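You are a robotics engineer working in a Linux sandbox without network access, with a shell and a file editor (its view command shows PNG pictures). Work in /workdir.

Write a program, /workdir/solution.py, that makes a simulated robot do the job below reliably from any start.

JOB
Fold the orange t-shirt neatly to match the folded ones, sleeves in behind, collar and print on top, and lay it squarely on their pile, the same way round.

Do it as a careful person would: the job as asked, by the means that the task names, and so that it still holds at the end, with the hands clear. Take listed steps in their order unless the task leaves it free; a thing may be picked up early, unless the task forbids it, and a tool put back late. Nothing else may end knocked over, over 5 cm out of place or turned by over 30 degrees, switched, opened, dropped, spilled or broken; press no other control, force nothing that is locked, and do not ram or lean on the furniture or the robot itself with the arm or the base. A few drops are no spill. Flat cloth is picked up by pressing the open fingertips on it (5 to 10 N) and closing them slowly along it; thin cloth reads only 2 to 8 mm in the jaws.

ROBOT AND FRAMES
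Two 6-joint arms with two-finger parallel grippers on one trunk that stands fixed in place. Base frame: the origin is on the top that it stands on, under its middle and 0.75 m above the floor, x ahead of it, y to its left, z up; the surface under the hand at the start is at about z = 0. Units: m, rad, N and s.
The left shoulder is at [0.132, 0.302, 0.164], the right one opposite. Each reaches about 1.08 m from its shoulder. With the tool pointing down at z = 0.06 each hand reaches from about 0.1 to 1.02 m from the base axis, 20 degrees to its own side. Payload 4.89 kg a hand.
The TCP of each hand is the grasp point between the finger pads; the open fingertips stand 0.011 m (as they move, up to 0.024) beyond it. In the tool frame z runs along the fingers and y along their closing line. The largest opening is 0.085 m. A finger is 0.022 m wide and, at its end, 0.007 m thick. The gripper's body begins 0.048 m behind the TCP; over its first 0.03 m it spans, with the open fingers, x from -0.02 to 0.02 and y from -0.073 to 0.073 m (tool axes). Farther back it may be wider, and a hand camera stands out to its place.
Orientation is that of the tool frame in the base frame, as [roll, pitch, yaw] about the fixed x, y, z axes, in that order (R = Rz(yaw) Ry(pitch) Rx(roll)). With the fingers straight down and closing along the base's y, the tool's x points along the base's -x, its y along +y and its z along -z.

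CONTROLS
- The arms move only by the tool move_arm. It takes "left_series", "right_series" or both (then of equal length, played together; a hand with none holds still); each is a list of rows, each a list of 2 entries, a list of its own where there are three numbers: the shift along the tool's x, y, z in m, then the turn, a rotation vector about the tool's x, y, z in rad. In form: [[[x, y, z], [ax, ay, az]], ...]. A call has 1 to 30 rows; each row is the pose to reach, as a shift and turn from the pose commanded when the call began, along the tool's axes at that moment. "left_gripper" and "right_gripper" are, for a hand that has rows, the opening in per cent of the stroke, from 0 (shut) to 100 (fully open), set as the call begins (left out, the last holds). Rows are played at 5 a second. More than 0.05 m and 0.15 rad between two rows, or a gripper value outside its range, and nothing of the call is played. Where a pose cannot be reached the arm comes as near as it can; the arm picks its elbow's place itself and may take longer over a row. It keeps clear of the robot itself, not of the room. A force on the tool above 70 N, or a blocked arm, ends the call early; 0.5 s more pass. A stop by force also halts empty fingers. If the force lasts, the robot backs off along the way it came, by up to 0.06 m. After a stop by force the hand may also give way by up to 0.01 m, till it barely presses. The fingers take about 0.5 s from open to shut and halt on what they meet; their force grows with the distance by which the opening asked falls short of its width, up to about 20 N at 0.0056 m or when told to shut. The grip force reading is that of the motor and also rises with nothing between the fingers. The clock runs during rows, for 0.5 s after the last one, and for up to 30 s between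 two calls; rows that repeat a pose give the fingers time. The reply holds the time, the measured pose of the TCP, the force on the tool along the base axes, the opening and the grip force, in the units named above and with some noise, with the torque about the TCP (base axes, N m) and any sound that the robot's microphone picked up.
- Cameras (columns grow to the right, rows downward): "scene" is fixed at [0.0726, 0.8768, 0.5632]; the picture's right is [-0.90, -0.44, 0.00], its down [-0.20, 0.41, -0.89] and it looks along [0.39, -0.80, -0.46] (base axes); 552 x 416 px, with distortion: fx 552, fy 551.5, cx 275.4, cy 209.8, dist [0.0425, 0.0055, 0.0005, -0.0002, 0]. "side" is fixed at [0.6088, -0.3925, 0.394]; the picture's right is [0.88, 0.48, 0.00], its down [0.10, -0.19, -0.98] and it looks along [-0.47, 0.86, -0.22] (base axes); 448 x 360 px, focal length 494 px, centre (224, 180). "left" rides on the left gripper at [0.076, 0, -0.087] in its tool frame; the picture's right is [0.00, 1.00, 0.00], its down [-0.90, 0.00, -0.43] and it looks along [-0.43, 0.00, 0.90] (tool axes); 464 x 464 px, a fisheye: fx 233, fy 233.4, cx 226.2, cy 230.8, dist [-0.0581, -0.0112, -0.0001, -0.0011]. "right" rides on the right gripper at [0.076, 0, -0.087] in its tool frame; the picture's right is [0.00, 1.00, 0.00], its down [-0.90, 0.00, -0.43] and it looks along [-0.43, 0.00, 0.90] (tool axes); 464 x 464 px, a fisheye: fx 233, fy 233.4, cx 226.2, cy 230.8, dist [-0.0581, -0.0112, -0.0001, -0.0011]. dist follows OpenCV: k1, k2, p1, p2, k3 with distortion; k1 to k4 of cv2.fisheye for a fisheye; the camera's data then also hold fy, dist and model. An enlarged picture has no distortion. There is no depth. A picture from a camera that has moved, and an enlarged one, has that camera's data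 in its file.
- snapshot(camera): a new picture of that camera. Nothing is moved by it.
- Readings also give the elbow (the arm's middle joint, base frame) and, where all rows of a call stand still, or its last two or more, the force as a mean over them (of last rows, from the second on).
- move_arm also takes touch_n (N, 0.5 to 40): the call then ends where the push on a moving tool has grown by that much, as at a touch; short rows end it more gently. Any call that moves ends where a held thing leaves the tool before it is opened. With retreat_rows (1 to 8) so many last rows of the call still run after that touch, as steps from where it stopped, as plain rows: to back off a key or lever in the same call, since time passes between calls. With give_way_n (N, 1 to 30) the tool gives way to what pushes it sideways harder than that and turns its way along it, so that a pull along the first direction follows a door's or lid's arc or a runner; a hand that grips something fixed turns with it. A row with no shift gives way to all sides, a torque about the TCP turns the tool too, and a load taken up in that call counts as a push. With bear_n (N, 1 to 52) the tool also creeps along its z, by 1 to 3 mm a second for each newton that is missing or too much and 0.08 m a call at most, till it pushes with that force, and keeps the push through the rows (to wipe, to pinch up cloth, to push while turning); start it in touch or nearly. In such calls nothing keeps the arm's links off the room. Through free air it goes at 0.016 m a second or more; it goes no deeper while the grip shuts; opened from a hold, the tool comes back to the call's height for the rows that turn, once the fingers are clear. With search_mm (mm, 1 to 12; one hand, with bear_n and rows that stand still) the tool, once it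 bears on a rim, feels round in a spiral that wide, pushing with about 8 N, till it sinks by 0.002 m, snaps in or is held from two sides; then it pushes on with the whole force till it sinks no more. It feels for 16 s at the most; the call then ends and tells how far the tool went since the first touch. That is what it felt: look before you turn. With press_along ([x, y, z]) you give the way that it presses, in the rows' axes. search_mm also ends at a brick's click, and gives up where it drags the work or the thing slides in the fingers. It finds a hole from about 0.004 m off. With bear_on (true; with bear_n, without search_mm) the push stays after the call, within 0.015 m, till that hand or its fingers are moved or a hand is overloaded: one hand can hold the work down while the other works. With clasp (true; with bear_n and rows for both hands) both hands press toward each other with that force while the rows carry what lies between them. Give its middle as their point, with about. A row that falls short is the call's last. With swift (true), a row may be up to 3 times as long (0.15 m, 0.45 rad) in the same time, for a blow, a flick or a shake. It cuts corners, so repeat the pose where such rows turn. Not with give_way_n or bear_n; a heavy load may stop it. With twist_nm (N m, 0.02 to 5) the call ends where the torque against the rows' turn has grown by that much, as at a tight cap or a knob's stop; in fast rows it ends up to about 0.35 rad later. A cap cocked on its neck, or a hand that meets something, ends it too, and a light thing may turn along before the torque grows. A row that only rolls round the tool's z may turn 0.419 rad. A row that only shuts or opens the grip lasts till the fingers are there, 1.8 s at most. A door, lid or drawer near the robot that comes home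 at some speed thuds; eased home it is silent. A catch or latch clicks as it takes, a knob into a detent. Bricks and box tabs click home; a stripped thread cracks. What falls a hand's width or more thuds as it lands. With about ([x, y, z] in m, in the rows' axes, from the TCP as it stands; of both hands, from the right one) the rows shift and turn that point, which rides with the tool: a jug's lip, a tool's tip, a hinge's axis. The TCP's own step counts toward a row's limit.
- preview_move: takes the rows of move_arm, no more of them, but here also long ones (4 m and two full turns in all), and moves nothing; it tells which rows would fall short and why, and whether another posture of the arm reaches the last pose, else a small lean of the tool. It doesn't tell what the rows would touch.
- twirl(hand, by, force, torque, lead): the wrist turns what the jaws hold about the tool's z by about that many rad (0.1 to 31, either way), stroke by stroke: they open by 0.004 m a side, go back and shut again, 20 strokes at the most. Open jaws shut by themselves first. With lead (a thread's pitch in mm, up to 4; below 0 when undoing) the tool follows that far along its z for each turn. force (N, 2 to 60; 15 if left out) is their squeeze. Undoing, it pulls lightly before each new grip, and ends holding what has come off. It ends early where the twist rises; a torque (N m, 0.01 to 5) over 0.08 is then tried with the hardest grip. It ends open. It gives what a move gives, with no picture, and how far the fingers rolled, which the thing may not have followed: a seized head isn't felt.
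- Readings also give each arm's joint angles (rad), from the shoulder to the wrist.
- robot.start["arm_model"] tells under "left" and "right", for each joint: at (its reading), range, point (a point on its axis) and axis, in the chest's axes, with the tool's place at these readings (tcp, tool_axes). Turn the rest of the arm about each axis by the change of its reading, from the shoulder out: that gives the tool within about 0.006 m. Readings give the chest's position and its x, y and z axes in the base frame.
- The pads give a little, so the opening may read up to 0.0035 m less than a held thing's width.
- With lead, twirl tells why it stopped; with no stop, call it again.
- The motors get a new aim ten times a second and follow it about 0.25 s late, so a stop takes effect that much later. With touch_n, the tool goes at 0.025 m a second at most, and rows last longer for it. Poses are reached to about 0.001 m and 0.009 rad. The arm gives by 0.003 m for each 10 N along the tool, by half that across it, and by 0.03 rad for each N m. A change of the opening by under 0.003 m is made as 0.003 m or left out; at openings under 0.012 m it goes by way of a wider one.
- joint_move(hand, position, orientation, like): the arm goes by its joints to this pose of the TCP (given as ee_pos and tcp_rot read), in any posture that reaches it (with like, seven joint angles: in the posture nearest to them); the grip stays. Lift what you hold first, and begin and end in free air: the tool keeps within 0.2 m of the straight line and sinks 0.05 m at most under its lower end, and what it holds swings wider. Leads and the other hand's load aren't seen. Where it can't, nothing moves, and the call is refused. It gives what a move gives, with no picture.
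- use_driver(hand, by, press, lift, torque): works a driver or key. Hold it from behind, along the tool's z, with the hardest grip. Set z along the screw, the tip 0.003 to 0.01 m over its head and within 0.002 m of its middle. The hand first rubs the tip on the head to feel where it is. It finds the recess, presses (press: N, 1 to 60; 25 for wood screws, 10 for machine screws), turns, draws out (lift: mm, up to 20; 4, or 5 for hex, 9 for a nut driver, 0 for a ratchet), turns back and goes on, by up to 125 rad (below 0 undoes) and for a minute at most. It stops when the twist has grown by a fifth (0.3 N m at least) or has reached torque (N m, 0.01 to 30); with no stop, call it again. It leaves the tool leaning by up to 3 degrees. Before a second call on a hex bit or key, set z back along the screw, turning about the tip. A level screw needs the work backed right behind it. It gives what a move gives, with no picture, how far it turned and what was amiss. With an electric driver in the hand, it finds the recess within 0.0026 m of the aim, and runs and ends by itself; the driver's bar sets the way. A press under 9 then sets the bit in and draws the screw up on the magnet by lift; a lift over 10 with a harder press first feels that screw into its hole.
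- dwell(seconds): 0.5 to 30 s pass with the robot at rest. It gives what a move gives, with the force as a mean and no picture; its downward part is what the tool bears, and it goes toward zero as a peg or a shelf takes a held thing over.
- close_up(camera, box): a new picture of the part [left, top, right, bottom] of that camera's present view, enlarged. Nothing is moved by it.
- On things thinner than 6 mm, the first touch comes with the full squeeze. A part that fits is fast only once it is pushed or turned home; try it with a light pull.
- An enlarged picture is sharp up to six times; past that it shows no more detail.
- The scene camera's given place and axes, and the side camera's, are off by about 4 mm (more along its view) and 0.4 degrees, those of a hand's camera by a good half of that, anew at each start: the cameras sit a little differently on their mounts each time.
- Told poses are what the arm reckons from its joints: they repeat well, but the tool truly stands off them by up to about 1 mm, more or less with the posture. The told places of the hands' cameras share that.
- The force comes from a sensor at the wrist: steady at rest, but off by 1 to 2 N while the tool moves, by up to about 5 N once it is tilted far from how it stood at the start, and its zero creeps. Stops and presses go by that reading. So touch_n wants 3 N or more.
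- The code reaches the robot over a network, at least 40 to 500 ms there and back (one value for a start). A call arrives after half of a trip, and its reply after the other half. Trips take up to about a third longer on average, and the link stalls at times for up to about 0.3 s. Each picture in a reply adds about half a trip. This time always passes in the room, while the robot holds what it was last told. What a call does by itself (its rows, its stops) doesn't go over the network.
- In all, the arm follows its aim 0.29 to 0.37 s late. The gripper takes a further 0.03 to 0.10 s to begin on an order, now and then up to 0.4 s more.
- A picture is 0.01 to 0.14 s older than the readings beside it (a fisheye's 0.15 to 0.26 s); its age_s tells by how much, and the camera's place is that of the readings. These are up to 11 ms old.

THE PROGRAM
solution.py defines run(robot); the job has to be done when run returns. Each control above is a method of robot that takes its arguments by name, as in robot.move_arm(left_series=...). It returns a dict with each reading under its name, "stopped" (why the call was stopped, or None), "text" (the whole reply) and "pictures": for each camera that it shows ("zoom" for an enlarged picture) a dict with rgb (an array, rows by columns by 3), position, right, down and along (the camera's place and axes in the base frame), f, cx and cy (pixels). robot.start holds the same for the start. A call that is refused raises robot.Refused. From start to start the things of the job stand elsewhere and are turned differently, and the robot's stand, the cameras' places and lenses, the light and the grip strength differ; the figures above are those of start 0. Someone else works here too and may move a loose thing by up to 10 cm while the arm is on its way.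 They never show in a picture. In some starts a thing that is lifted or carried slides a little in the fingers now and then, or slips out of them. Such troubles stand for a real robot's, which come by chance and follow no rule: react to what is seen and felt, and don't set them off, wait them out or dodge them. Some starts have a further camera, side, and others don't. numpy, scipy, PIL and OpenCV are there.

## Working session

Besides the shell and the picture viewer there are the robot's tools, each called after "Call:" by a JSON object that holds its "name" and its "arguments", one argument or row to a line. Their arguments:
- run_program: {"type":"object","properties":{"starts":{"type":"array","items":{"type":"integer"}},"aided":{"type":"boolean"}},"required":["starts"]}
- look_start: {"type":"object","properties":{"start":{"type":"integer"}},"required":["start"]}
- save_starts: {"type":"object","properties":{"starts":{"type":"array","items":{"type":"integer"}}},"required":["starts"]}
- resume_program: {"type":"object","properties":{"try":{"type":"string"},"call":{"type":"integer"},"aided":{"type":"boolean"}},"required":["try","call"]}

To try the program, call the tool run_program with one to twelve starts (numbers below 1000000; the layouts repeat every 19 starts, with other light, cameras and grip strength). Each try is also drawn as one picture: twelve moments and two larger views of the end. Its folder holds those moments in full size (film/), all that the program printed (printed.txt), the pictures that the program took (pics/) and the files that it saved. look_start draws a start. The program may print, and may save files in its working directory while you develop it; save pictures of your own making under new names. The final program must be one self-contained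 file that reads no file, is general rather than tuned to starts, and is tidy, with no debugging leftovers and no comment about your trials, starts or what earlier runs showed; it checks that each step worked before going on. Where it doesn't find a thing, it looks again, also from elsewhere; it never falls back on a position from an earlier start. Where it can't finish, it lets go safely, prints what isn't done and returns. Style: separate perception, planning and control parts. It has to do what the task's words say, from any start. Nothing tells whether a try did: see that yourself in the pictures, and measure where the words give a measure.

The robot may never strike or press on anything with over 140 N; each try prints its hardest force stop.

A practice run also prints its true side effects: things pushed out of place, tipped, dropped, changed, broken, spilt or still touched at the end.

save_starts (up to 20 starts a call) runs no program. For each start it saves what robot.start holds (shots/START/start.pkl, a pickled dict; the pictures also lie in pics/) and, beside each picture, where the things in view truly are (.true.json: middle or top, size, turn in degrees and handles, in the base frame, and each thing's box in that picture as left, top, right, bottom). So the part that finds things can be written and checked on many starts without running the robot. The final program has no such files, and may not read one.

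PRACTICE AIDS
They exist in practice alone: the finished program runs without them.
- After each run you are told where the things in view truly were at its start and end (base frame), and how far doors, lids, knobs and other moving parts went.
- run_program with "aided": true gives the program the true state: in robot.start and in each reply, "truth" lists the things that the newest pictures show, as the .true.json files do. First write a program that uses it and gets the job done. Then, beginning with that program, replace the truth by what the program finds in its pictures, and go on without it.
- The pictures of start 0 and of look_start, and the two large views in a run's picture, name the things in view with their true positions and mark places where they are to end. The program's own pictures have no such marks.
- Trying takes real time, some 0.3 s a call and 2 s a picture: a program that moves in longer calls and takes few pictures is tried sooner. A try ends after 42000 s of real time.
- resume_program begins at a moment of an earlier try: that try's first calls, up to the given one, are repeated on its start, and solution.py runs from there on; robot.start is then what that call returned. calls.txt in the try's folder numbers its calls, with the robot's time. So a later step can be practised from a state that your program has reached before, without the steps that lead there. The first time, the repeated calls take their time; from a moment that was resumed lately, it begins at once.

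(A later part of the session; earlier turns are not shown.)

Call:
{"name": "run_program", "arguments": {
  "starts": [0,19,38,5,24,43,12,31,13,32,16,35],
  "aided": true
}}

```text
start 0: the program ran to its end; ended at 46 s after 22 calls; force stops 0; side effects: none; picture: runs/008_start0/film.png
truly, at the start (base frame, m): orange t-shirt middle [0.285, 0.34, 0.034], its own corners (two of the hem, then the upper outer ends) [[0.365, 0.335, 0.001], [0.293, 0.332, 0.001], [0.243, 0.441, 0.001], [0.331, 0.273, 0.001]], the middle of its top edge [0.206, 0.361, 0.01], 18% lying open; window handle middle [0.779, 0.006, 0.377], turned to 0.0 degrees (shut 0.0, open 90.0)
truly, at the end (base frame, m): orange t-shirt middle [0.544, 0.085, 0.008], its own corners (two of the hem, then the upper outer ends) [[0.342, 0.001, 0.016], [0.362, 0.245, 0.002], [0.65, 0.292, 0.013], [0.607, -0.019, 0.011]], the middle of its top edge [0.545, 0.083, 0.006], 59% lying open; window handle middle [0.779, 0.006, 0.377], turned to 0.0 degrees (shut 0.0, open 90.0)
truly, parts that move: window handle turns from 0 (shut) to 90 (open) degrees: 0 at the start, 0 to 0 on the way, 0 at the end
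 0.34, 0.034] own [[0.365, 0.335, 0.001], [0.293, 0.332, 0.001], [0.243, 0.441, 0.001], [0.331, 0.273, 0.001]] neck [0.206, 0.361, 0.01] open 0.18 top 0.113
#1 t=2.6 (14s) l [0.2847, 0.3398, 0.0853] o=0.0852 F=[0.0, 0.1, 0.3] r [0.3997, -0.2497, 0.3499] o=0.0852 F=[0.0, 0.3, 0.4] 
#2 t=9.2 (246s) l [0.2844, 0.3395, 0.0872] o=0.0065 F=[0.0, -0.1, 0.8] 
#3 t=15.0 (194s) l [0.5495, 0.1796, 0.0594] o=0.0065 F=[-0.3, 0.5, 0.3] 
#4 t=19.3 (48s) l [0.4193, 0.1795, 0.2998] o=0.0852 F=[0.3, 0.3, -0.3] 
  TRUTH c [0.459, 0.169, 0.019] own [[0.439, 0.152, 0.006], [0.445, 0.167, 0.026], [0.315, 0.282, 0.005], [0.419, 0.093, 0.001]] neck [0.34, 0.183, 0.019] open 0.34 top 0.058
#6 t=23.1 (7s) l [0.3293, 0.2711, 0.1498] o=0.0852 F=[0.1, -0.2, 0.5] r [0.4276, 0.1095, 0.1502] o=0.0852 F=[-0.3, -0.4, 0.4] 
#9 t=25.3 (19s) l [0.329, 0.2709, 0.0323] o=0.0504 F=[0.3, 0.0, 0.3] r [0.4276, 0.1088, 0.0324] o=0.0499 F=[0.0, 0.2, 1.3] 
#10 t=26.9 (52s) l [0.329, 0.2708, 0.0266] o=0.0504 F=[0.1, -0.4, 1.1] r [0.4278, 0.109, 0.0295] o=0.0504 F=[0.1, 0.0, 2.0] 
#11 t=29.0 (98s) l [0.3292, 0.271, 0.0269] o=0.0031 F=[-0.2, -1.7, 6.4] r [0.4276, 0.1095, 0.0294] o=0.0079 F=[-0.9, -0.4, 7.3] 
#12 t=32.1 (140s) l [0.3311, 0.3264, 0.4984] o=0.0031 F=[0.3, -4.0, -0.3] r [0.3298, -0.0004, 0.4986] o=0.0077 F=[-0.1, 4.1, -0.3] 
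  TRUTH c [0.333, 0.095, 0.383] own [[0.291, 0.035, 0.199], [0.341, 0.219, 0.169], [0.33, 0.337, 0.475], [0.33, -0.016, 0.464]] neck [0.31, 0.086, 0.411] open 0.16 top 0.493
#14 t=33.6 (41s) l [0.3311, 0.3374, 0.4986] o=0.0031 F=[-0.7, -10.5, 0.3] r [0.3291, -0.0111, 0.4988] o=0.0077 F=[0.0, 10.7, -0.2] 
  TRUTH c [0.332, 0.094, 0.386] own [[0.291, 0.022, 0.198], [0.338, 0.224, 0.179], [0.33, 0.347, 0.476], [0.329, -0.026, 0.464]] neck [0.303, 0.086, 0.421] open 0.16 top 0.492
#18 t=39.3 (144s) l [0.6287, 0.3359, 0.0288] o=0.0031 F=[-1.3, -7.4, 3.3] r [0.6291, -0.0049, 0.0335] o=0.0079 F=[-3.6, 7.8, 8.6] 
  TRUTH c [0.545, 0.095, 0.007] own [[0.352, 0.002, 0.021], [0.343, 0.231, 0.002], [0.628, 0.346, 0.006], [0.623, -0.021, 0.004]] neck [0.563, 0.086, 0.006] open 0.6 top 0.043
#19 t=43.6 (49s) l [0.5007, 0.4988, 0.3488] o=0.0600 F=[-0.2, 0.0, 0.2] r [0.4698, 0.1593, 0.3979] o=0.0600 F=[-0.3, 0.3, -0.2] 
#20 t=45.0 (2s) r [0.47, 0.1592, 0.3978] o=0.0852 F=[0.0, 0.1, -0.1] 
  TRUTH c [0.544, 0.085, 0.008] own [[0.342, 0.001, 0.016], [0.362, 0.245, 0.002], [0.65, 0.292, 0.013], [0.607, -0.019, 0.011]] neck [0.545, 0.083, 0.006] open 0.59 top 0.036
Mon Dec 28 07:04:28 2026

start 19: the program ran to its end; ended at 44 s after 23 calls; force stops 0; side effects: none; picture: runs/008_start19/film.png
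truly, at the start (base frame, m): orange t-shirt middle [0.285, 0.341, 0.034], its own corners (two of the hem, then the upper outer ends) [[0.365, 0.335, 0.001], [0.293, 0.332, 0.001], [0.243, 0.441, 0.001], [0.331, 0.273, 0.001]], the middle of its top edge [0.205, 0.361, 0.01], 18% lying open
truly, at the end (base frame, m): orange t-shirt middle [0.551, 0.119, 0.007], its own corners (two of the hem, then the upper outer ends) [[0.371, -0.038, 0.004], [0.37, 0.268, 0.003], [0.596, 0.349, 0.008], [0.625, -0.036, 0.022]], the middle of its top edge [0.52, 0.111, 0.007], 64% lying open; window handle middle [0.779, 0.007, 0.377], turned to 0.0 degrees (shut 0.0, open 90.0)
truly, parts that move: window handle turns from 0 (shut) to 90 (open) degrees: 0 at the start, 0 to 0 on the way, 0 at the end
0.01] open 0.18 top 0.113
#1 t=2.8 (15s) l [0.2845, 0.3403, 0.0855] o=0.0852 F=[-0.4, 0.4, 1.0] r [0.3999, -0.2501, 0.3501] o=0.0852 F=[0.6, 0.3, 0.3] 
#2 t=9.3 (225s) l [0.2848, 0.3405, 0.0872] o=0.0060 F=[-0.2, 0.9, 1.0] 
#3 t=14.3 (191s) l [0.5492, 0.1792, 0.0602] o=0.0060 F=[-0.4, 1.0, 1.1] 
#4 t=17.4 (57s) l [0.4193, 0.1796, 0.3007] o=0.0852 F=[0.4, 0.3, 0.5] 
  TRUTH c [0.467, 0.164, 0.023] own [[0.494, 0.124, 0.002], [0.464, 0.153, 0.005], [0.322, 0.236, 0.002], [0.439, 0.072, 0.001]] neck [0.358, 0.176, 0.007] open 0.27 top 0.078
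#6 t=21.0 (7s) l [0.3382, 0.2279, 0.1503] o=0.0852 F=[0.0, -0.1, 1.1] r [0.4439, 0.0891, 0.1499] o=0.0852 F=[0.3, -0.6, 0.8] 
#9 t=23.1 (16s) l [0.3381, 0.2279, 0.033] o=0.0504 F=[-0.1, 0.5, 1.0] r [0.4438, 0.0889, 0.0324] o=0.0499 F=[0.4, 0.2, 1.1] 
#10 t=24.6 (47s) l [0.338, 0.2279, 0.0308] o=0.0504 F=[-0.1, -0.2, 1.4] r [0.4437, 0.0889, 0.0298] o=0.0499 F=[0.3, 0.2, 1.8] 
#11 t=26.7 (89s) l [0.3378, 0.2278, 0.0351] o=0.0029 F=[-0.4, 0.4, 0.4] r [0.4437, 0.0889, 0.034] o=0.0084 F=[0.2, -0.1, 1.2] 
#12 t=29.8 (124s) l [0.329, 0.3298, 0.4991] o=0.0029 F=[-0.2, -0.4, 0.4] r [0.3303, -0.0001, 0.4997] o=0.0084 F=[0.5, 0.3, -0.6] 
  TRUTH c [0.332, 0.126, 0.381] own [[0.319, -0.034, 0.202], [0.333, 0.256, 0.179], [0.31, 0.333, 0.467], [0.33, -0.019, 0.479]] neck [0.304, 0.115, 0.364] open 0.15 top 0.497
#14 t=31.2 (48s) l [0.3294, 0.3423, 0.4992] o=0.0029 F=[-0.5, -1.7, 0.1] r [0.3306, -0.0122, 0.4994] o=0.0084 F=[0.2, 1.9, -0.1] 
#15 t=32.3 (36s) l [0.3296, 0.3544, 0.4991] o=0.0029 F=[0.2, -4.2, 1.5] r [0.3309, -0.0241, 0.4989] o=0.0084 F=[0.1, 5.0, -0.1] 
  TRUTH c [0.332, 0.123, 0.394] own [[0.346, -0.023, 0.203], [0.335, 0.262, 0.202], [0.311, 0.355, 0.464], [0.33, -0.043, 0.478]] neck [0.311, 0.116, 0.382] open 0.15 top 0.497
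#19 t=37.7 (151s) l [0.6292, 0.3484, 0.0312] o=0.0029 F=[-1.0, -1.8, 3.1] r [0.6296, -0.0189, 0.034] o=0.0084 F=[-3.2, 1.8, 10.3] 
  TRUTH c [0.552, 0.123, 0.007] own [[0.371, -0.038, 0.004], [0.366, 0.268, 0.003], [0.61, 0.351, 0.01], [0.629, -0.037, 0.014]] neck [0.526, 0.116, 0.014] open 0.62 top 0.038
#20 t=42.0 (43s) l [0.5005, 0.4996, 0.3499] o=0.0592 F=[-0.4, 0.5, 0.6] r [0.4707, 0.1599, 0.3995] o=0.0592 F=[0.1, -0.2, -0.2] 
#21 t=43.2 (2s) r [0.4707, 0.1599, 0.3994] o=0.0852 F=[0.0, 0.1, -0.1] 
  TRUTH c [0.551, 0.119, 0.007] own [[0.371, -0.038, 0.004], [0.37, 0.268, 0.003], [0.596, 0.349, 0.008], [0.625, -0.036, 0.022]] neck [0.52, 0.111, 0.007] open 0.64 top 0.035
Mon Dec 28 07:04:18 2026

start 38: the program ran to its end; ended at 38 s after 24 calls; force stops 0; side effects: none; picture: runs/008_start38/film.png
truly, at the start (base frame, m): orange t-shirt middle [0.285, 0.34, 0.034], its own corners (two of the hem, then the upper outer ends) [[0.365, 0.335, 0.001], [0.293, 0.332, 0.001], [0.243, 0.441, 0.001], [0.331, 0.273, 0.001]], the middle of its top edge [0.206, 0.361, 0.01], 18% lying open; window handle middle [0.779, 0.006, 0.377], turned to 0.0 degrees (shut 0.0, open 90.0)
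truly, at the end (base frame, m): orange t-shirt middle [0.546, 0.131, 0.006], its own corners (two of the hem, then the upper outer ends) [[0.36, -0.032, 0.002], [0.348, 0.272, 0.006], [0.631, 0.378, 0.012], [0.616, -0.06, 0.013]], the middle of its top edge [0.535, 0.153, 0.006], 68% lying open; window handle middle [0.779, 0.006, 0.377], turned to 0.0 degrees (shut 0.0, open 90.0)
truly, parts that move: window handle turns from 0 (shut) to 90 (open) degrees: 0 at the start, 0 to 0 on the way, 0 at the end
.0852 F=[0.2, 0.2, 0.6] 
#2 t=5.9 (94s) l [0.2846, 0.3399, 0.0868] o=0.0052 F=[-0.5, 0.3, -0.1] 
#3 t=11.6 (217s) l [0.5495, 0.1797, 0.0599] o=0.0048 F=[-0.7, -0.2, 0.6] 
#4 t=15.6 (50s) l [0.4199, 0.18, 0.2998] o=0.0852 F=[0.1, 0.1, 0.1] 
  TRUTH c [0.457, 0.175, 0.022] own [[0.445, 0.101, 0.002], [0.456, 0.17, 0.013], [0.31, 0.254, 0.01], [0.382, 0.084, 0.001]] neck [0.374, 0.19, 0.005] open 0.29 top 0.07
#6 t=18.8 (8s) l [0.3257, 0.2461, 0.1501] o=0.0852 F=[-0.2, -0.2, 0.6] r [0.3927, 0.0981, 0.15] o=0.0852 F=[0.0, -0.4, 0.4] 
#9 t=20.2 (15s) l [0.3253, 0.2453, 0.027] o=0.0504 F=[-0.1, -0.2, 0.3] r [0.3932, 0.0982, 0.027] o=0.0500 F=[-0.7, -0.2, 1.8] 
#10 t=22.1 (72s) l [0.3257, 0.2452, 0.0299] o=0.0028 F=[0.1, -0.2, -0.1] r [0.3932, 0.098, 0.0305] o=0.0048 F=[0.4, -0.2, 1.8] 
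#11 t=25.1 (104s) l [0.3299, 0.3304, 0.4999] o=0.0028 F=[-0.5, -0.3, 0.0] r [0.3297, -0.0001, 0.4995] o=0.0048 F=[0.0, 0.4, -0.1] 
  TRUTH c [0.335, 0.138, 0.359] own [[0.326, -0.041, 0.196], [0.339, 0.254, 0.143], [0.329, 0.344, 0.48], [0.329, -0.016, 0.469]] neck [0.257, 0.151, 0.369] open 0.24 top 0.498
#13 t=26.0 (33s) l [0.3302, 0.3422, 0.4995] o=0.0028 F=[0.0, -1.0, 0.6] r [0.3302, -0.0127, 0.4999] o=0.0048 F=[-0.2, 0.0, 0.0] 
#14 t=26.9 (29s) l [0.3303, 0.3551, 0.5002] o=0.0028 F=[-0.5, -0.6, -0.1] r [0.3301, -0.0245, 0.4996] o=0.0048 F=[0.2, 0.5, -0.3] 
#15 t=27.8 (27s) l [0.3295, 0.3672, 0.5003] o=0.0028 F=[0.2, -1.4, 0.2] r [0.3299, -0.0374, 0.5] o=0.0048 F=[-0.1, 1.1, -0.4] 
#16 t=28.6 (29s) l [0.3296, 0.3793, 0.5001] o=0.0028 F=[-0.3, -3.4, 0.0] r [0.3293, -0.0493, 0.4997] o=0.0048 F=[-0.1, 3.8, 0.1] 
  TRUTH c [0.33, 0.136, 0.392] own [[0.336, -0.023, 0.202], [0.336, 0.266, 0.185], [0.329, 0.393, 0.48], [0.329, -0.065, 0.469]] neck [0.302, 0.156, 0.405] open 0.17 top 0.498
#20 t=33.1 (156s) l [0.6289, 0.3744, 0.0296] o=0.0028 F=[-1.2, -1.6, 1.2] r [0.6296, -0.0448, 0.032] o=0.0048 F=[-2.0, 2.2, 4.8] 
  TRUTH c [0.546, 0.136, 0.006] own [[0.361, -0.03, 0.002], [0.344, 0.271, 0.006], [0.628, 0.388, 0.01], [0.627, -0.061, 0.004]] neck [0.536, 0.158, 0.006] open 0.67 top 0.031
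#21 t=37.2 (45s) l [0.4997, 0.5003, 0.3502] o=0.0600 F=[0.2, 0.2, 0.7] r [0.4695, 0.1599, 0.3998] o=0.0596 F=[0.1, -0.3, -0.2] 
#22 t=38.2 (3s) r [0.4704, 0.1592, 0.3996] o=0.0852 F=[-0.3, -0.6, 0.0] 
  TRUTH c [0.546, 0.131, 0.006] own [[0.36, -0.032, 0.002], [0.348, 0.272, 0.006], [0.631, 0.378, 0.012], [0.616, -0.06, 0.013]] neck [0.535, 0.153, 0.006] open 0.68 top 0.034
Mon Dec 28 07:01:12 2026

start 5: the program ran to its end; ended at 20 s after 5 calls; force stops 0; side effects: none; picture: runs/008_start5/film.png
truly, at the start (base frame, m): orange t-shirt middle [0.396, 0.334, 0.034], its own corners (two of the hem, then the upper outer ends) [[0.467, 0.37, 0.001], [0.406, 0.331, 0.001], [0.308, 0.4, 0.001], [0.469, 0.3, 0.001]], the middle of its top edge [0.316, 0.312, 0.01], 18% lying open
truly, at the end (base frame, m): orange t-shirt middle [0.486, 0.167, 0.024], its own corners (two of the hem, then the upper outer ends) [[0.475, 0.135, 0.002], [0.469, 0.141, 0.026], [0.406, 0.203, 0.001], [0.422, 0.086, 0.001]], the middle of its top edge [0.408, 0.272, 0.007], 25% lying open; window handle middle [0.779, 0.006, 0.377], turned to 0.0 degrees (shut 0.0, open 90.0); red patch lead middle [0.341, -0.462, 0.003]; red plug middle [0.212, -0.441, 0.007], turned 90.0 degrees; folded orange t-shirt middle [0.108, -0.197, 0.031], turned -115.0 degrees; folded orange t-shirt middle [0.113, -0.194, 0.01], turned -116.0 degrees
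truly, parts that move: window handle turns from 0 (shut) to 90 (open) degrees: 0 at the start, 0 to 0 on the way, 0 at the end
Mon Dec 28 06:46:21 2026
  TRUTH c [0.396, 0.334, 0.034] own [[0.467, 0.37, 0.001], [0.406, 0.331, 0.001], [0.308, 0.4, 0.001], [0.469, 0.3, 0.001]] neck [0.316, 0.312, 0.01] open 0.18 top 0.113
#1 t=3.1 (17s) l [0.3962, 0.3345, 0.0759] o=0.0851 F=[0.0, -0.2, 0.8] r [0.3998, -0.25, 0.3504] o=0.0851 F=[0.4, 0.6, -0.3] 
#2 t=9.8 (254s) l [0.3962, 0.3341, 0.077] o=0.0071 F=[-0.5, 0.3, 0.3] 
#3 t=16.3 (250s) l [0.5501, 0.1797, 0.0603] o=0.0071 F=[-0.8, -0.2, 1.0] 
#4 t=19.6 (73s) l [0.4203, 0.1805, 0.2999] o=0.0851 F=[-0.1, -0.3, -0.1] 
  TRUTH c [0.486, 0.167, 0.024] own [[0.475, 0.135, 0.002], [0.469, 0.141, 0.026], [0.406, 0.203, 0.001], [0.422, 0.086, 0.001]] neck [0.408, 0.272, 0.007] open 0.25 top 0.088
too near

start 24: the program ran to its end; ended at 49 s after 22 calls; force stops 0; side effects: none; picture: runs/008_start24/film.png
truly, at the start (base frame, m): orange t-shirt middle [0.396, 0.334, 0.034], its own corners (two of the hem, then the upper outer ends) [[0.467, 0.37, 0.001], [0.406, 0.331, 0.001], [0.308, 0.4, 0.001], [0.469, 0.3, 0.001]], the middle of its top edge [0.316, 0.312, 0.01], 18% lying open; window handle middle [0.779, 0.006, 0.377], turned to 0.0 degrees (shut 0.0, open 90.0)
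truly, at the end (base frame, m): orange t-shirt middle [0.551, 0.057, 0.012], its own corners (two of the hem, then the upper outer ends) [[0.366, 0.055, 0.011], [0.388, 0.241, 0.003], [0.671, 0.108, 0.014], [0.611, -0.023, 0.015]], the middle of its top edge [0.568, 0.051, 0.011], 50% lying open; window handle middle [0.779, 0.006, 0.377], turned to 0.0 degrees (shut 0.0, open 90.0)
truly, parts that move: window handle turns from 0 (shut) to 90 (open) degrees: 0 at the start, 0 to 0 on the way, 0 at the end
.396, 0.334, 0.034] own [[0.467, 0.37, 0.001], [0.406, 0.331, 0.001], [0.308, 0.4, 0.001], [0.469, 0.3, 0.001]] neck [0.316, 0.312, 0.01] open 0.18 top 0.113
#1 t=2.7 (13s) l [0.3949, 0.3338, 0.0948] o=0.0853 F=[0.4, -0.2, 0.1] r [0.4, -0.2502, 0.3494] o=0.0853 F=[0.3, 0.1, -0.1] 
#2 t=9.3 (178s) l [0.396, 0.334, 0.0966] o=0.0060 F=[0.3, 0.4, -0.2] 
#3 t=15.3 (184s) l [0.5494, 0.1797, 0.0595] o=0.0060 F=[0.0, 0.1, -0.4] 
#4 t=19.7 (45s) l [0.4195, 0.1805, 0.2996] o=0.0853 F=[0.3, -0.2, -0.5] 
  TRUTH c [0.447, 0.17, 0.018] own [[0.432, 0.167, 0.001], [0.416, 0.197, 0.001], [0.301, 0.244, 0.006], [0.408, 0.112, 0.001]] neck [0.336, 0.177, 0.019] open 0.31 top 0.051
#6 t=23.9 (8s) l [0.3168, 0.2364, 0.1497] o=0.0853 F=[0.3, -0.3, 0.1] r [0.4177, 0.1271, 0.15] o=0.0853 F=[-0.1, 0.2, 0.0] 
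#9 t=26.5 (20s) l [0.3165, 0.2358, 0.0322] o=0.0504 F=[0.5, 0.2, 0.6] r [0.4182, 0.1267, 0.0327] o=0.0504 F=[0.1, -0.2, 1.0] 
#10 t=28.1 (52s) l [0.3168, 0.2361, 0.0278] o=0.0504 F=[0.6, 0.3, 1.4] r [0.4185, 0.1268, 0.0298] o=0.0504 F=[0.1, -0.4, 2.4] 
#11 t=30.4 (110s) l [0.317, 0.2361, 0.0278] o=0.0023 F=[1.0, -0.8, 6.0] r [0.4183, 0.1274, 0.0307] o=0.0081 F=[-0.5, -1.0, 7.2] 
#12 t=33.6 (134s) l [0.3311, 0.3253, 0.4977] o=0.0023 F=[0.2, -9.7, -0.6] r [0.3294, 0.0006, 0.4983] o=0.0075 F=[0.1, 9.2, -0.7] 
  TRUTH c [0.334, 0.09, 0.386] own [[0.305, 0.081, 0.21], [0.34, 0.224, 0.187], [0.331, 0.33, 0.473], [0.327, -0.016, 0.468]] neck [0.307, 0.069, 0.425] open 0.16 top 0.497
#14 t=35.3 (65s) l [0.3308, 0.3352, 0.4985] o=0.0023 F=[0.1, -18.4, -0.2] r [0.3299, -0.009, 0.4982] o=0.0075 F=[0.1, 18.3, -0.2] 
  TRUTH c [0.334, 0.087, 0.39] own [[0.291, 0.053, 0.207], [0.332, 0.225, 0.196], [0.331, 0.339, 0.474], [0.328, -0.025, 0.468]] neck [0.309, 0.066, 0.429] open 0.15 top 0.496
#18 t=41.4 (158s) l [0.6284, 0.3326, 0.028] o=0.0023 F=[-0.5, -12.4, 2.9] r [0.6287, -0.0033, 0.0338] o=0.0081 F=[-3.7, 12.0, 9.5] 
  TRUTH c [0.548, 0.087, 0.008] own [[0.363, 0.056, 0.015], [0.355, 0.233, 0.004], [0.628, 0.337, 0.003], [0.626, -0.019, 0.005]] neck [0.574, 0.067, 0.006] open 0.55 top 0.041
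#19 t=45.9 (55s) l [0.5012, 0.4985, 0.3479] o=0.0593 F=[0.3, -0.6, 0.0] r [0.4702, 0.1593, 0.3982] o=0.0601 F=[0.2, -0.6, 0.2] 
#20 t=47.3 (2s) r [0.4702, 0.1592, 0.3978] o=0.0853 F=[-0.1, -0.4, 0.2] 
  TRUTH c [0.551, 0.057, 0.012] own [[0.366, 0.055, 0.011], [0.388, 0.241, 0.003], [0.671, 0.108, 0.014], [0.611, -0.023, 0.015]] neck [0.568, 0.051, 0.011] open 0.5 top 0.059
Mon Dec 28 07:04:23 2026

start 43: the program ran to its end; ended at 40 s after 21 calls; force stops 0; side effects: none; picture: runs/008_start43/film.png
truly, at the start (base frame, m): orange t-shirt middle [0.396, 0.334, 0.034], its own corners (two of the hem, then the upper outer ends) [[0.467, 0.37, 0.001], [0.406, 0.331, 0.001], [0.308, 0.4, 0.001], [0.469, 0.3, 0.001]], the middle of its top edge [0.316, 0.312, 0.01], 18% lying open; window handle middle [0.779, 0.006, 0.377], turned to 0.0 degrees (shut 0.0, open 90.0)
truly, at the end (base frame, m): orange t-shirt middle [0.577, 0.043, 0.016], its own corners (two of the hem, then the upper outer ends) [[0.612, 0.032, 0.027], [0.372, 0.112, 0.012], [0.701, 0.093, -0.009], [0.605, -0.021, 0.019]], the middle of its top edge [0.575, 0.074, 0.026], 34% lying open; window handle middle [0.779, 0.006, 0.377], turned to 0.0 degrees (shut 0.0, open 90.0)
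truly, parts that move: window handle turns from 0 (shut) to 90 (open) degrees: 0 at the start, 0 to 0 on the way, 0 at the end
Mon Dec 28 06:46:21 2026
  TRUTH c [0.396, 0.334, 0.034] own [[0.467, 0.37, 0.001], [0.406, 0.331, 0.001], [0.308, 0.4, 0.001], [0.469, 0.3, 0.001]] neck [0.316, 0.312, 0.01] open 0.18 top 0.113
#1 t=2.8 (17s) l [0.3954, 0.3338, 0.0758] o=0.0853 F=[0.1, -0.2, 0.2] r [0.3994, -0.2498, 0.3499] o=0.0853 F=[-0.1, 0.3, -0.1] 
#2 t=9.2 (273s) l [0.3955, 0.3338, 0.0777] o=0.0067 F=[0.0, 0.1, 0.3] 
#3 t=14.5 (192s) l [0.5489, 0.1799, 0.06] o=0.0064 F=[-0.8, 0.0, 0.4] 
#4 t=17.5 (46s) l [0.4198, 0.1802, 0.2999] o=0.0853 F=[-0.1, -0.1, -0.2] 
  TRUTH c [0.469, 0.161, 0.022] own [[0.487, 0.157, 0.002], [0.478, 0.153, 0.019], [0.3, 0.24, 0.009], [0.449, 0.112, 0.001]] neck [0.371, 0.17, 0.005] open 0.27 top 0.087
#6 t=20.9 (8s) l [0.3159, 0.2327, 0.1506] o=0.0853 F=[-0.3, 0.0, 0.2] r [0.4558, 0.1286, 0.1499] o=0.0853 F=[-0.2, -0.1, 0.0] 
#9 t=22.6 (25s) l [0.3158, 0.233, 0.0277] o=0.0505 F=[-0.4, 0.0, 0.3] r [0.4564, 0.1286, 0.0286] o=0.0505 F=[-0.2, 0.6, 6.5] 
#10 t=24.7 (110s) l [0.3161, 0.2327, 0.0299] o=0.0020 F=[-0.2, -0.1, 0.2] r [0.4568, 0.1295, 0.0326] o=0.0075 F=[1.3, 0.4, 7.9] 
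#11 t=27.9 (167s) l [0.3286, 0.3291, 0.5011] o=0.0020 F=[-0.2, -5.6, -0.4] r [0.329, 0.0005, 0.5012] o=0.0064 F=[0.1, 5.7, -0.6] 
  TRUTH c [0.332, 0.076, 0.416] own [[0.328, 0.054, 0.463], [0.294, 0.118, 0.197], [0.321, 0.329, 0.469], [0.323, -0.014, 0.46]] neck [0.299, 0.084, 0.41] open 0.18 top 0.503
#13 t=29.0 (34s) l [0.3287, 0.3394, 0.5012] o=0.0020 F=[-0.6, -14.0, -0.5] r [0.3294, -0.0097, 0.5008] o=0.0064 F=[0.5, 13.5, -0.1] 
  TRUTH c [0.334, 0.074, 0.419] own [[0.33, 0.049, 0.465], [0.311, 0.128, 0.203], [0.321, 0.338, 0.469], [0.323, -0.023, 0.46]] neck [0.31, 0.085, 0.415] open 0.19 top 0.502
#17 t=34.0 (143s) l [0.6294, 0.3349, 0.0311] o=0.0020 F=[-0.7, -8.8, 0.7] r [0.6295, -0.0045, 0.0373] o=0.0067 F=[-3.9, 8.1, 10.0] 
  TRUTH c [0.577, 0.074, 0.012] own [[0.619, 0.051, 0.005], [0.364, 0.108, 0.012], [0.62, 0.334, 0.003], [0.613, -0.015, 0.007]] neck [0.567, 0.088, 0.024] open 0.4 top 0.07
#18 t=38.1 (46s) l [0.4998, 0.5, 0.3502] o=0.0597 F=[0.0, -0.1, -0.3] r [0.4695, 0.16, 0.4] o=0.0597 F=[0.2, -0.1, -0.2] 
#19 t=39.3 (2s) r [0.4699, 0.1599, 0.4] o=0.0853 F=[0.3, 0.0, -0.4] 
  TRUTH c [0.577, 0.043, 0.016] own [[0.612, 0.032, 0.027], [0.372, 0.112, 0.012], [0.701, 0.093, -0.009], [0.605, -0.021, 0.019]] neck [0.575, 0.074, 0.026] open 0.34 top 0.057
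Mon Dec 28 07:04:37 2026

start 12: the program ran to its end; ended at 40 s after 22 calls; force stops 0; side effects: none; picture: runs/008_start12/film.png
truly, at the start (base frame, m): orange t-shirt middle [0.449, 0.492, 0.034], its own corners (two of the hem, then the upper outer ends) [[0.526, 0.512, 0.001], [0.459, 0.487, 0.001], [0.378, 0.575, 0.001], [0.514, 0.442, 0.001]], the middle of its top edge [0.367, 0.487, 0.01], 18% lying open; folded orange t-shirt middle [0.185, -0.069, 0.031], turned -89.0 degrees; folded orange t-shirt middle [0.193, -0.067, 0.01], turned -90.0 degrees
truly, at the end (base frame, m): orange t-shirt middle [0.549, 0.114, 0.007], its own corners (two of the hem, then the upper outer ends) [[0.377, -0.062, 0.002], [0.351, 0.23, 0.004], [0.622, 0.357, 0.01], [0.622, -0.03, 0.009]], the middle of its top edge [0.531, 0.135, 0.006], 64% lying open; window handle middle [0.829, 0.156, 0.377], turned to 0.0 degrees (shut 0.0, open 90.0)
truly, parts that move: synthesizer tune knob turns from 0 (shut) to 270 (open) degrees: 135 at the start, 135 to 135 on the way, 135 at the end; synthesizer speed knob turns from 0 (shut) to 270 (open) degrees: 135 at the start, 135 to 135 on the way, 135 at the end; window handle turns from 0 (shut) to 90 (open) degrees: 0 at the start, 0 to 0 on the way, 0 at the end
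c [0.449, 0.492, 0.034] own [[0.526, 0.512, 0.001], [0.459, 0.487, 0.001], [0.378, 0.575, 0.001], [0.514, 0.442, 0.001]] neck [0.367, 0.487, 0.01] open 0.18 top 0.113
#1 t=2.8 (15s) l [0.4491, 0.4921, 0.0953] o=0.0852 F=[-0.3, -0.2, 0.8] r [0.3997, -0.2497, 0.3496] o=0.0852 F=[0.4, 0.0, 0.3] 
#2 t=6.2 (99s) l [0.4491, 0.4921, 0.097] o=0.0043 F=[-0.2, -0.6, 0.4] 
#3 t=12.1 (205s) l [0.5499, 0.1799, 0.0601] o=0.0043 F=[-0.9, -0.2, 0.6] 
#4 t=16.3 (44s) l [0.4202, 0.1802, 0.2999] o=0.0848 F=[0.4, -0.3, -0.2] 
  TRUTH c [0.448, 0.175, 0.021] own [[0.442, 0.141, 0.007], [0.434, 0.19, 0.002], [0.304, 0.255, 0.004], [0.402, 0.1, 0.001]] neck [0.361, 0.178, 0.006] open 0.29 top 0.059
#6 t=20.6 (9s) l [0.3199, 0.2466, 0.1495] o=0.0848 F=[0.0, -0.7, 0.2] r [0.4112, 0.1152, 0.1501] o=0.0852 F=[0.2, 0.0, 0.6] 
#9 t=22.3 (19s) l [0.3198, 0.2466, 0.0269] o=0.0499 F=[0.0, -0.5, 0.6] r [0.412, 0.1149, 0.028] o=0.0504 F=[-0.5, 0.3, 3.1] 
#10 t=23.7 (58s) l [0.32, 0.2468, 0.0288] o=0.0032 F=[-0.2, -0.1, 0.6] r [0.412, 0.1153, 0.0309] o=0.0076 F=[0.7, -0.4, 2.8] 
#11 t=27.7 (157s) l [0.3301, 0.3298, 0.4993] o=0.0032 F=[-0.6, -0.4, -0.6] r [0.3303, 0.0005, 0.4999] o=0.0076 F=[0.2, 0.3, -0.5] 
  TRUTH c [0.333, 0.116, 0.382] own [[0.339, -0.068, 0.215], [0.34, 0.221, 0.163], [0.329, 0.344, 0.476], [0.33, -0.014, 0.47]] neck [0.299, 0.133, 0.379] open 0.17 top 0.495
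#13 t=28.8 (37s) l [0.3297, 0.3422, 0.4998] o=0.0032 F=[0.0, -1.8, 0.0] r [0.3301, -0.0119, 0.4996] o=0.0076 F=[0.3, 1.2, 0.0] 
#14 t=29.8 (38s) l [0.3301, 0.354, 0.4997] o=0.0032 F=[-0.2, -4.7, 0.2] r [0.3302, -0.0236, 0.5] o=0.0076 F=[0.4, 4.5, -0.4] 
  TRUTH c [0.33, 0.116, 0.395] own [[0.347, -0.055, 0.213], [0.337, 0.234, 0.188], [0.329, 0.368, 0.476], [0.33, -0.037, 0.47]] neck [0.299, 0.136, 0.403] open 0.17 top 0.495
#18 t=34.7 (174s) l [0.6292, 0.3496, 0.0302] o=0.0032 F=[-1.0, -3.0, 1.6] r [0.6296, -0.019, 0.0337] o=0.0076 F=[-3.4, 1.9, 7.7] 
  TRUTH c [0.55, 0.115, 0.007] own [[0.377, -0.062, 0.002], [0.351, 0.23, 0.004], [0.628, 0.364, 0.007], [0.629, -0.033, 0.004]] neck [0.533, 0.134, 0.006] open 0.63 top 0.043
#19 t=38.9 (48s) l [0.4996, 0.5004, 0.3498] o=0.0600 F=[-0.1, -0.5, -0.4] r [0.47, 0.1598, 0.4007] o=0.0600 F=[0.2, 0.0, 0.2] 
#20 t=40.1 (3s) r [0.47, 0.1598, 0.4008] o=0.0852 F=[0.1, -0.1, -0.5] 
  TRUTH c [0.549, 0.114, 0.007] own [[0.377, -0.062, 0.002], [0.351, 0.23, 0.004], [0.622, 0.357, 0.01], [0.622, -0.03, 0.009]] neck [0.531, 0.135, 0.006] open 0.64 top 0.034
Mon Dec 28 07:02:05 2026

start 31: the program ran to its end; ended at 48 s after 29 calls; force stops 0; side effects: none; picture: runs/008_start31/film.png
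truly, at the start (base frame, m): orange t-shirt middle [0.449, 0.492, 0.034], its own corners (two of the hem, then the upper outer ends) [[0.526, 0.512, 0.001], [0.459, 0.487, 0.001], [0.378, 0.575, 0.001], [0.514, 0.442, 0.001]], the middle of its top edge [0.367, 0.487, 0.01], 18% lying open; folded orange t-shirt middle [0.185, -0.069, 0.031], turned -89.0 degrees; folded orange t-shirt middle [0.193, -0.067, 0.01], turned -90.0 degrees
truly, at the end (base frame, m): orange t-shirt middle [0.46, -0.056, 0.019], its own corners (two of the hem, then the upper outer ends) [[0.4, -0.138, 0.015], [0.253, -0.052, 0.043], [0.305, 0.004, 0.026], [0.621, -0.102, 0.021]], the middle of its top edge [0.477, 0.043, 0.013], 37% lying open; window handle middle [0.829, 0.156, 0.377], turned to 0.0 degrees (shut 0.0, open 90.0)
truly, parts that move: synthesizer tune knob turns from 0 (shut) to 270 (open) degrees: 135 at the start, 135 to 135 on the way, 135 at the end; synthesizer speed knob turns from 0 (shut) to 270 (open) degrees: 135 at the start, 135 to 135 on the way, 135 at the end; window handle turns from 0 (shut) to 90 (open) degrees: 0 at the start, 0 to 0 on the way, 0 at the end
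.8] r [0.4119, 0.087, 0.0286] o=0.0073 F=[1.6, 1.2, 5.8] 
#12 t=30.2 (136s) l [0.3321, 0.324, 0.4774] o=0.0000 F=[-0.1, -0.2, -0.5] r [0.3338, 0.0028, 0.4767] o=0.0063 F=[0.0, 0.5, -1.2] stopped in row 11 (left hand): the held thing left the tool; the commanded pose is now the measured one stopped in row 11 (left hand): the held thing left the tool; the commanded pose is now the measured one
  TRUTH c [0.343, 0.031, 0.27] own [[0.365, -0.039, 0.186], [0.272, 0.037, 0.051], [0.378, 0.053, 0.087], [0.333, -0.011, 0.457]] neck [0.294, 0.061, 0.285] open 0.14 top 0.472
#14 t=31.2 (30s) l [0.3321, 0.3362, 0.4774] o=0.0000 F=[-0.3, -0.7, -0.4] r [0.334, -0.0093, 0.4768] o=0.0063 F=[0.1, 0.3, -0.9] 
#15 t=32.1 (23s) l [0.3324, 0.3491, 0.4774] o=0.0000 F=[0.2, -0.4, 0.1] r [0.334, -0.0219, 0.4761] o=0.0063 F=[0.4, 0.6, -0.3] 
#16 t=33.0 (22s) l [0.3324, 0.3619, 0.4773] o=0.0000 F=[-0.3, -0.2, -0.4] r [0.3334, -0.0348, 0.4764] o=0.0063 F=[0.9, 0.8, -0.7] 
#17 t=33.9 (21s) l [0.3324, 0.3739, 0.4771] o=0.0000 F=[-0.3, -0.2, -0.3] r [0.3333, -0.0472, 0.4769] o=0.0063 F=[0.6, 0.8, -0.5] 
#18 t=34.8 (21s) l [0.3317, 0.3868, 0.477] o=0.0000 F=[-0.3, -0.4, -0.2] r [0.3339, -0.0596, 0.4763] o=0.0063 F=[0.8, 0.1, -0.8] 
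#19 t=35.7 (22s) l [0.3317, 0.3992, 0.4769] o=0.0000 F=[-0.1, -0.2, -1.5] r [0.334, -0.0722, 0.4766] o=0.0063 F=[0.4, 0.9, -1.1] 
#20 t=36.6 (25s) l [0.3317, 0.4114, 0.4771] o=0.0000 F=[-0.4, -0.5, -0.5] r [0.3339, -0.0845, 0.477] o=0.0063 F=[0.5, 0.5, -0.9] 
#21 t=37.5 (20s) l [0.3319, 0.4247, 0.4768] o=0.0000 F=[0.1, 0.1, -0.4] r [0.3334, -0.097, 0.4763] o=0.0063 F=[0.8, 0.3, -1.3] 
  TRUTH c [0.341, -0.065, 0.27] own [[0.334, -0.142, 0.188], [0.279, -0.055, 0.049], [0.368, -0.017, 0.084], [0.332, -0.111, 0.457]] neck [0.283, -0.028, 0.288] open 0.14 top 0.472
#25 t=42.1 (113s) l [0.6295, 0.419, 0.0298] o=0.0000 F=[-0.9, 0.4, -0.6] r [0.6295, -0.0911, 0.0323] o=0.0063 F=[-2.9, 0.1, 7.2] 
  TRUTH c [0.463, -0.056, 0.019] own [[0.4, -0.137, 0.015], [0.253, -0.049, 0.043], [0.305, 0.004, 0.027], [0.628, -0.105, 0.012]] neck [0.479, 0.042, 0.014] open 0.36 top 0.065
#26 t=46.3 (30s) l [0.4996, 0.4999, 0.3493] o=0.0592 F=[0.2, 0.1, -1.1] r [0.4696, 0.1605, 0.4003] o=0.0598 F=[0.5, 0.7, 0.1] 
#27 t=47.6 (2s) r [0.4699, 0.1601, 0.4002] o=0.0851 F=[1.0, 0.3, -0.2] 
  TRUTH c [0.46, -0.056, 0.019] own [[0.4, -0.138, 0.015], [0.253, -0.052, 0.043], [0.305, 0.004, 0.026], [0.621, -0.102, 0.021]] neck [0.477, 0.043, 0.013] open 0.37 top 0.064
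Mon Dec 28 07:05:01 2026

start 13: the program ran to its end; ended at 40 s after 21 calls; force stops 0; side effects: none; picture: runs/008_start13/film.png
truly, at the start (base frame, m): orange t-shirt middle [0.273, 0.338, 0.034], its own corners (two of the hem, then the upper outer ends) [[0.346, 0.368, 0.001], [0.283, 0.334, 0.001], [0.19, 0.41, 0.001], [0.344, 0.298, 0.001]], the middle of its top edge [0.192, 0.321, 0.01], 18% lying open; window handle middle [0.779, 0.006, 0.377], turned to 0.0 degrees (shut 0.0, open 90.0)
truly, at the end (base frame, m): orange t-shirt middle [0.61, 0.069, 0.018], its own corners (two of the hem, then the upper outer ends) [[0.615, 0.014, 0.038], [0.639, 0.013, 0.037], [0.669, 0.287, 0.001], [0.605, -0.019, 0.019]], the middle of its top edge [0.538, 0.074, 0.018], 27% lying open; window handle middle [0.779, 0.006, 0.377], turned to 0.0 degrees (shut 0.0, open 90.0)
truly, parts that move: window handle turns from 0 (shut) to 90 (open) degrees: 0 at the start, 0 to 0 on the way, 0 at the end
Mon Dec 28 06:46:18 2026
  TRUTH c [0.273, 0.338, 0.034] own [[0.346, 0.368, 0.001], [0.283, 0.334, 0.001], [0.19, 0.41, 0.001], [0.344, 0.298, 0.001]] neck [0.192, 0.321, 0.01] open 0.18 top 0.113
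#1 t=3.0 (16s) l [0.2724, 0.3377, 0.0845] o=0.0853 F=[-0.1, 0.1, 0.4] r [0.3995, -0.2498, 0.3499] o=0.0853 F=[-0.1, 0.2, 0.4] 
#2 t=9.3 (248s) l [0.2733, 0.3379, 0.087] o=0.0060 F=[-0.1, -0.1, 0.1] 
#3 t=14.9 (221s) l [0.5494, 0.1796, 0.0598] o=0.0047 F=[0.0, -0.2, 0.2] 
#4 t=17.9 (51s) l [0.4196, 0.1804, 0.2999] o=0.0853 F=[-0.2, -0.4, -0.6] 
  TRUTH c [0.471, 0.164, 0.02] own [[0.45, 0.145, 0.007], [0.458, 0.131, 0.021], [0.348, 0.253, 0.003], [0.45, 0.103, 0.001]] neck [0.358, 0.164, 0.009] open 0.27 top 0.063
#6 t=21.2 (7s) l [0.3626, 0.2422, 0.1496] o=0.0853 F=[0.1, -0.3, 0.3] r [0.456, 0.1203, 0.15] o=0.0853 F=[0.4, 0.3, -0.4] 
#9 t=22.9 (25s) l [0.3626, 0.2426, 0.0269] o=0.0504 F=[0.4, -0.5, 2.3] r [0.4564, 0.1205, 0.0292] o=0.0504 F=[0.4, -1.0, 6.9] 
#10 t=25.0 (121s) l [0.3629, 0.2426, 0.03] o=0.0068 F=[0.8, 0.1, 2.7] r [0.4576, 0.1205, 0.0332] o=0.0088 F=[2.4, 0.1, 8.2] 
#11 t=28.2 (166s) l [0.3295, 0.3263, 0.4993] o=0.0068 F=[0.6, -12.1, -0.3] r [0.3281, 0.0028, 0.5003] o=0.0081 F=[0.2, 12.1, -0.7] 
  TRUTH c [0.33, 0.098, 0.446] own [[0.325, 0.027, 0.474], [0.329, 0.015, 0.492], [0.329, 0.342, 0.479], [0.322, -0.011, 0.457]] neck [0.291, 0.104, 0.397] open 0.2 top 0.501
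#13 t=29.2 (44s) l [0.3291, 0.3367, 0.4995] o=0.0065 F=[0.1, -19.8, 0.2] r [0.3285, -0.0074, 0.501] o=0.0081 F=[1.1, 19.6, -0.6] 
  TRUTH c [0.33, 0.093, 0.449] own [[0.325, 0.018, 0.474], [0.329, 0.005, 0.492], [0.33, 0.35, 0.475], [0.322, -0.021, 0.457]] neck [0.292, 0.103, 0.404] open 0.2 top 0.501
#17 t=34.0 (160s) l [0.6294, 0.3334, 0.0312] o=0.0065 F=[-0.4, -12.5, 1.9] r [0.6291, -0.0021, 0.0406] o=0.0083 F=[-5.0, 12.4, 15.7] 
  TRUTH c [0.606, 0.094, 0.015] own [[0.624, 0.023, 0.015], [0.63, 0.011, 0.032], [0.63, 0.347, 0.007], [0.61, -0.013, 0.01]] neck [0.549, 0.106, 0.032] open 0.23 top 0.066
#18 t=38.2 (39s) l [0.4997, 0.4998, 0.3495] o=0.0593 F=[0.4, -0.2, -0.6] r [0.469, 0.1603, 0.386] o=0.0595 F=[0.4, 0.2, -0.8] 
#19 t=39.4 (2s) r [0.4691, 0.1603, 0.3861] o=0.0853 F=[0.5, -0.4, -0.7] 
  TRUTH c [0.61, 0.069, 0.018] own [[0.615, 0.014, 0.038], [0.639, 0.013, 0.037], [0.669, 0.287, 0.001], [0.605, -0.019, 0.019]] neck [0.538, 0.074, 0.018] open 0.27 top 0.056
Mon Dec 28 07:05:10 2026

start 32: the program ran to its end; ended at 22 s after 5 calls; force stops 0; side effects: none; picture: runs/008_start32/film.png
truly, at the start (base frame, m): orange t-shirt middle [0.273, 0.338, 0.034], its own corners (two of the hem, then the upper outer ends) [[0.346, 0.368, 0.001], [0.283, 0.334, 0.001], [0.19, 0.41, 0.001], [0.344, 0.298, 0.001]], the middle of its top edge [0.192, 0.321, 0.01], 18% lying open; window handle middle [0.779, 0.006, 0.377], turned to 0.0 degrees (shut 0.0, open 90.0)
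truly, at the end (base frame, m): orange t-shirt middle [0.484, 0.172, 0.024], its own corners (two of the hem, then the upper outer ends) [[0.457, 0.144, 0.008], [0.466, 0.158, 0.018], [0.422, 0.242, 0.001], [0.413, 0.109, 0.001]], the middle of its top edge [0.404, 0.25, 0.006], 26% lying open; window handle middle [0.779, 0.006, 0.377], turned to 0.0 degrees (shut 0.0, open 90.0); red patch lead middle [0.341, -0.462, 0.003]; folded orange t-shirt middle [0.135, -0.206, 0.031], turned -110.0 degrees; folded orange t-shirt middle [0.141, -0.206, 0.01], turned -112.0 degrees; red plug middle [0.212, -0.441, 0.007], turned 90.0 degrees
truly, parts that move: window handle turns from 0 (shut) to 90 (open) degrees: 0 at the start, 0 to 0 on the way, 0 at the end
Mon Dec 28 06:46:19 2026
  TRUTH c [0.273, 0.338, 0.034] own [[0.346, 0.368, 0.001], [0.283, 0.334, 0.001], [0.19, 0.41, 0.001], [0.344, 0.298, 0.001]] neck [0.192, 0.321, 0.01] open 0.18 top 0.113
#1 t=2.9 (19s) l [0.2722, 0.3377, 0.071] o=0.0852 F=[-0.3, 0.5, 1.0] r [0.3996, -0.2503, 0.3498] o=0.0852 F=[0.4, 0.1, -0.4]  left hand out of reach, approached as far as the arm can: row 10 (row 10: the arm would meet the robot's body; short by 0.006 m and 0.0 rad)
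#2 t=9.6 (285s) l [0.2727, 0.3379, 0.072] o=0.0072 F=[0.1, 0.4, 1.1] 
#3 t=16.1 (246s) l [0.5495, 0.1804, 0.0649] o=0.0068 F=[-0.3, 0.2, -0.3] 
#4 t=20.6 (84s) l [0.4197, 0.1802, 0.3054] o=0.0852 F=[-0.1, 0.8, 0.3] 
  TRUTH c [0.484, 0.172, 0.024] own [[0.457, 0.144, 0.008], [0.466, 0.158, 0.018], [0.422, 0.242, 0.001], [0.413, 0.109, 0.001]] neck [0.404, 0.25, 0.006] open 0.26 top 0.081
too near

start 16: the program ran to its end; ended at 46 s after 26 calls; force stops 0; side effects: none; picture: runs/008_start16/film.png
truly, at the start (base frame, m): orange t-shirt middle [0.318, 0.357, 0.034], its own corners (two of the hem, then the upper outer ends) [[0.397, 0.371, 0.001], [0.327, 0.351, 0.001], [0.253, 0.445, 0.001], [0.379, 0.303, 0.001]], the middle of its top edge [0.236, 0.358, 0.01], 18% lying open; window handle middle [0.779, 0.006, 0.377], turned to 0.0 degrees (shut 0.0, open 90.0)
truly, at the end (base frame, m): orange t-shirt middle [0.534, 0.193, 0.007], its own corners (two of the hem, then the upper outer ends) [[0.39, -0.005, 0.002], [0.331, 0.283, 0.006], [0.526, 0.445, 0.004], [0.662, 0.015, 0.012]], the middle of its top edge [0.528, 0.212, 0.006], 66% lying open; window handle middle [0.779, 0.006, 0.377], turned to 0.0 degrees (shut 0.0, open 90.0)
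truly, parts that move: window handle turns from 0 (shut) to 90 (open) degrees: 0 at the start, 0 to 0 on the way, 0 at the end
.457, 0.18, 0.021] own [[0.436, 0.103, 0.002], [0.456, 0.172, 0.011], [0.311, 0.271, 0.005], [0.365, 0.093, 0.001]] neck [0.36, 0.189, 0.015] open 0.3 top 0.069
#6 t=20.1 (7s) l [0.326, 0.2612, 0.1494] o=0.0851 F=[0.6, 0.0, 0.5] r [0.3778, 0.1063, 0.1496] o=0.0851 F=[0.0, -0.6, -0.5] 
#9 t=22.3 (11s) l [0.3256, 0.2615, 0.0326] o=0.0499 F=[0.3, 0.3, 0.6] r [0.3783, 0.1053, 0.0325] o=0.0499 F=[0.0, 0.0, -0.2] 
#10 t=23.7 (34s) l [0.3257, 0.2615, 0.0272] o=0.0499 F=[0.2, -0.2, 0.7] r [0.3786, 0.1057, 0.0257] o=0.0506 F=[0.0, -0.3, 1.2] 
#11 t=25.8 (70s) l [0.3259, 0.2614, 0.0317] o=0.0026 F=[0.3, 0.0, 0.0] r [0.3783, 0.1051, 0.03] o=0.0048 F=[-0.3, 0.1, 0.1] 
#12 t=29.0 (110s) l [0.3291, 0.3296, 0.4996] o=0.0026 F=[0.3, -0.1, -0.2] r [0.3288, -0.0019, 0.4989] o=0.0048 F=[-0.2, 0.2, -1.3] 
  TRUTH c [0.334, 0.141, 0.346] own [[0.325, -0.031, 0.177], [0.343, 0.263, 0.132], [0.329, 0.34, 0.474], [0.328, -0.018, 0.476]] neck [0.259, 0.142, 0.361] open 0.22 top 0.495
#14 t=30.4 (35s) l [0.3295, 0.3422, 0.5003] o=0.0026 F=[0.2, -0.3, -0.4] r [0.3291, -0.0137, 0.4991] o=0.0048 F=[0.4, -0.1, -0.9] 
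#15 t=31.5 (35s) l [0.3296, 0.3545, 0.5001] o=0.0026 F=[0.2, -0.6, -0.2] r [0.3298, -0.0268, 0.4987] o=0.0048 F=[0.4, 0.7, -0.8] 
#16 t=32.6 (35s) l [0.33, 0.3673, 0.4999] o=0.0026 F=[0.2, -0.6, -0.1] r [0.3291, -0.0391, 0.4986] o=0.0048 F=[0.3, 0.3, -1.0] 
#17 t=33.6 (35s) l [0.3291, 0.38, 0.5] o=0.0026 F=[0.2, -1.3, -0.3] r [0.3295, -0.0513, 0.499] o=0.0048 F=[0.2, 1.8, -1.4] 
#18 t=34.7 (35s) l [0.3295, 0.3918, 0.4996] o=0.0026 F=[0.1, -3.9, -0.4] r [0.3291, -0.0639, 0.4997] o=0.0048 F=[-0.1, 3.8, -1.2] 
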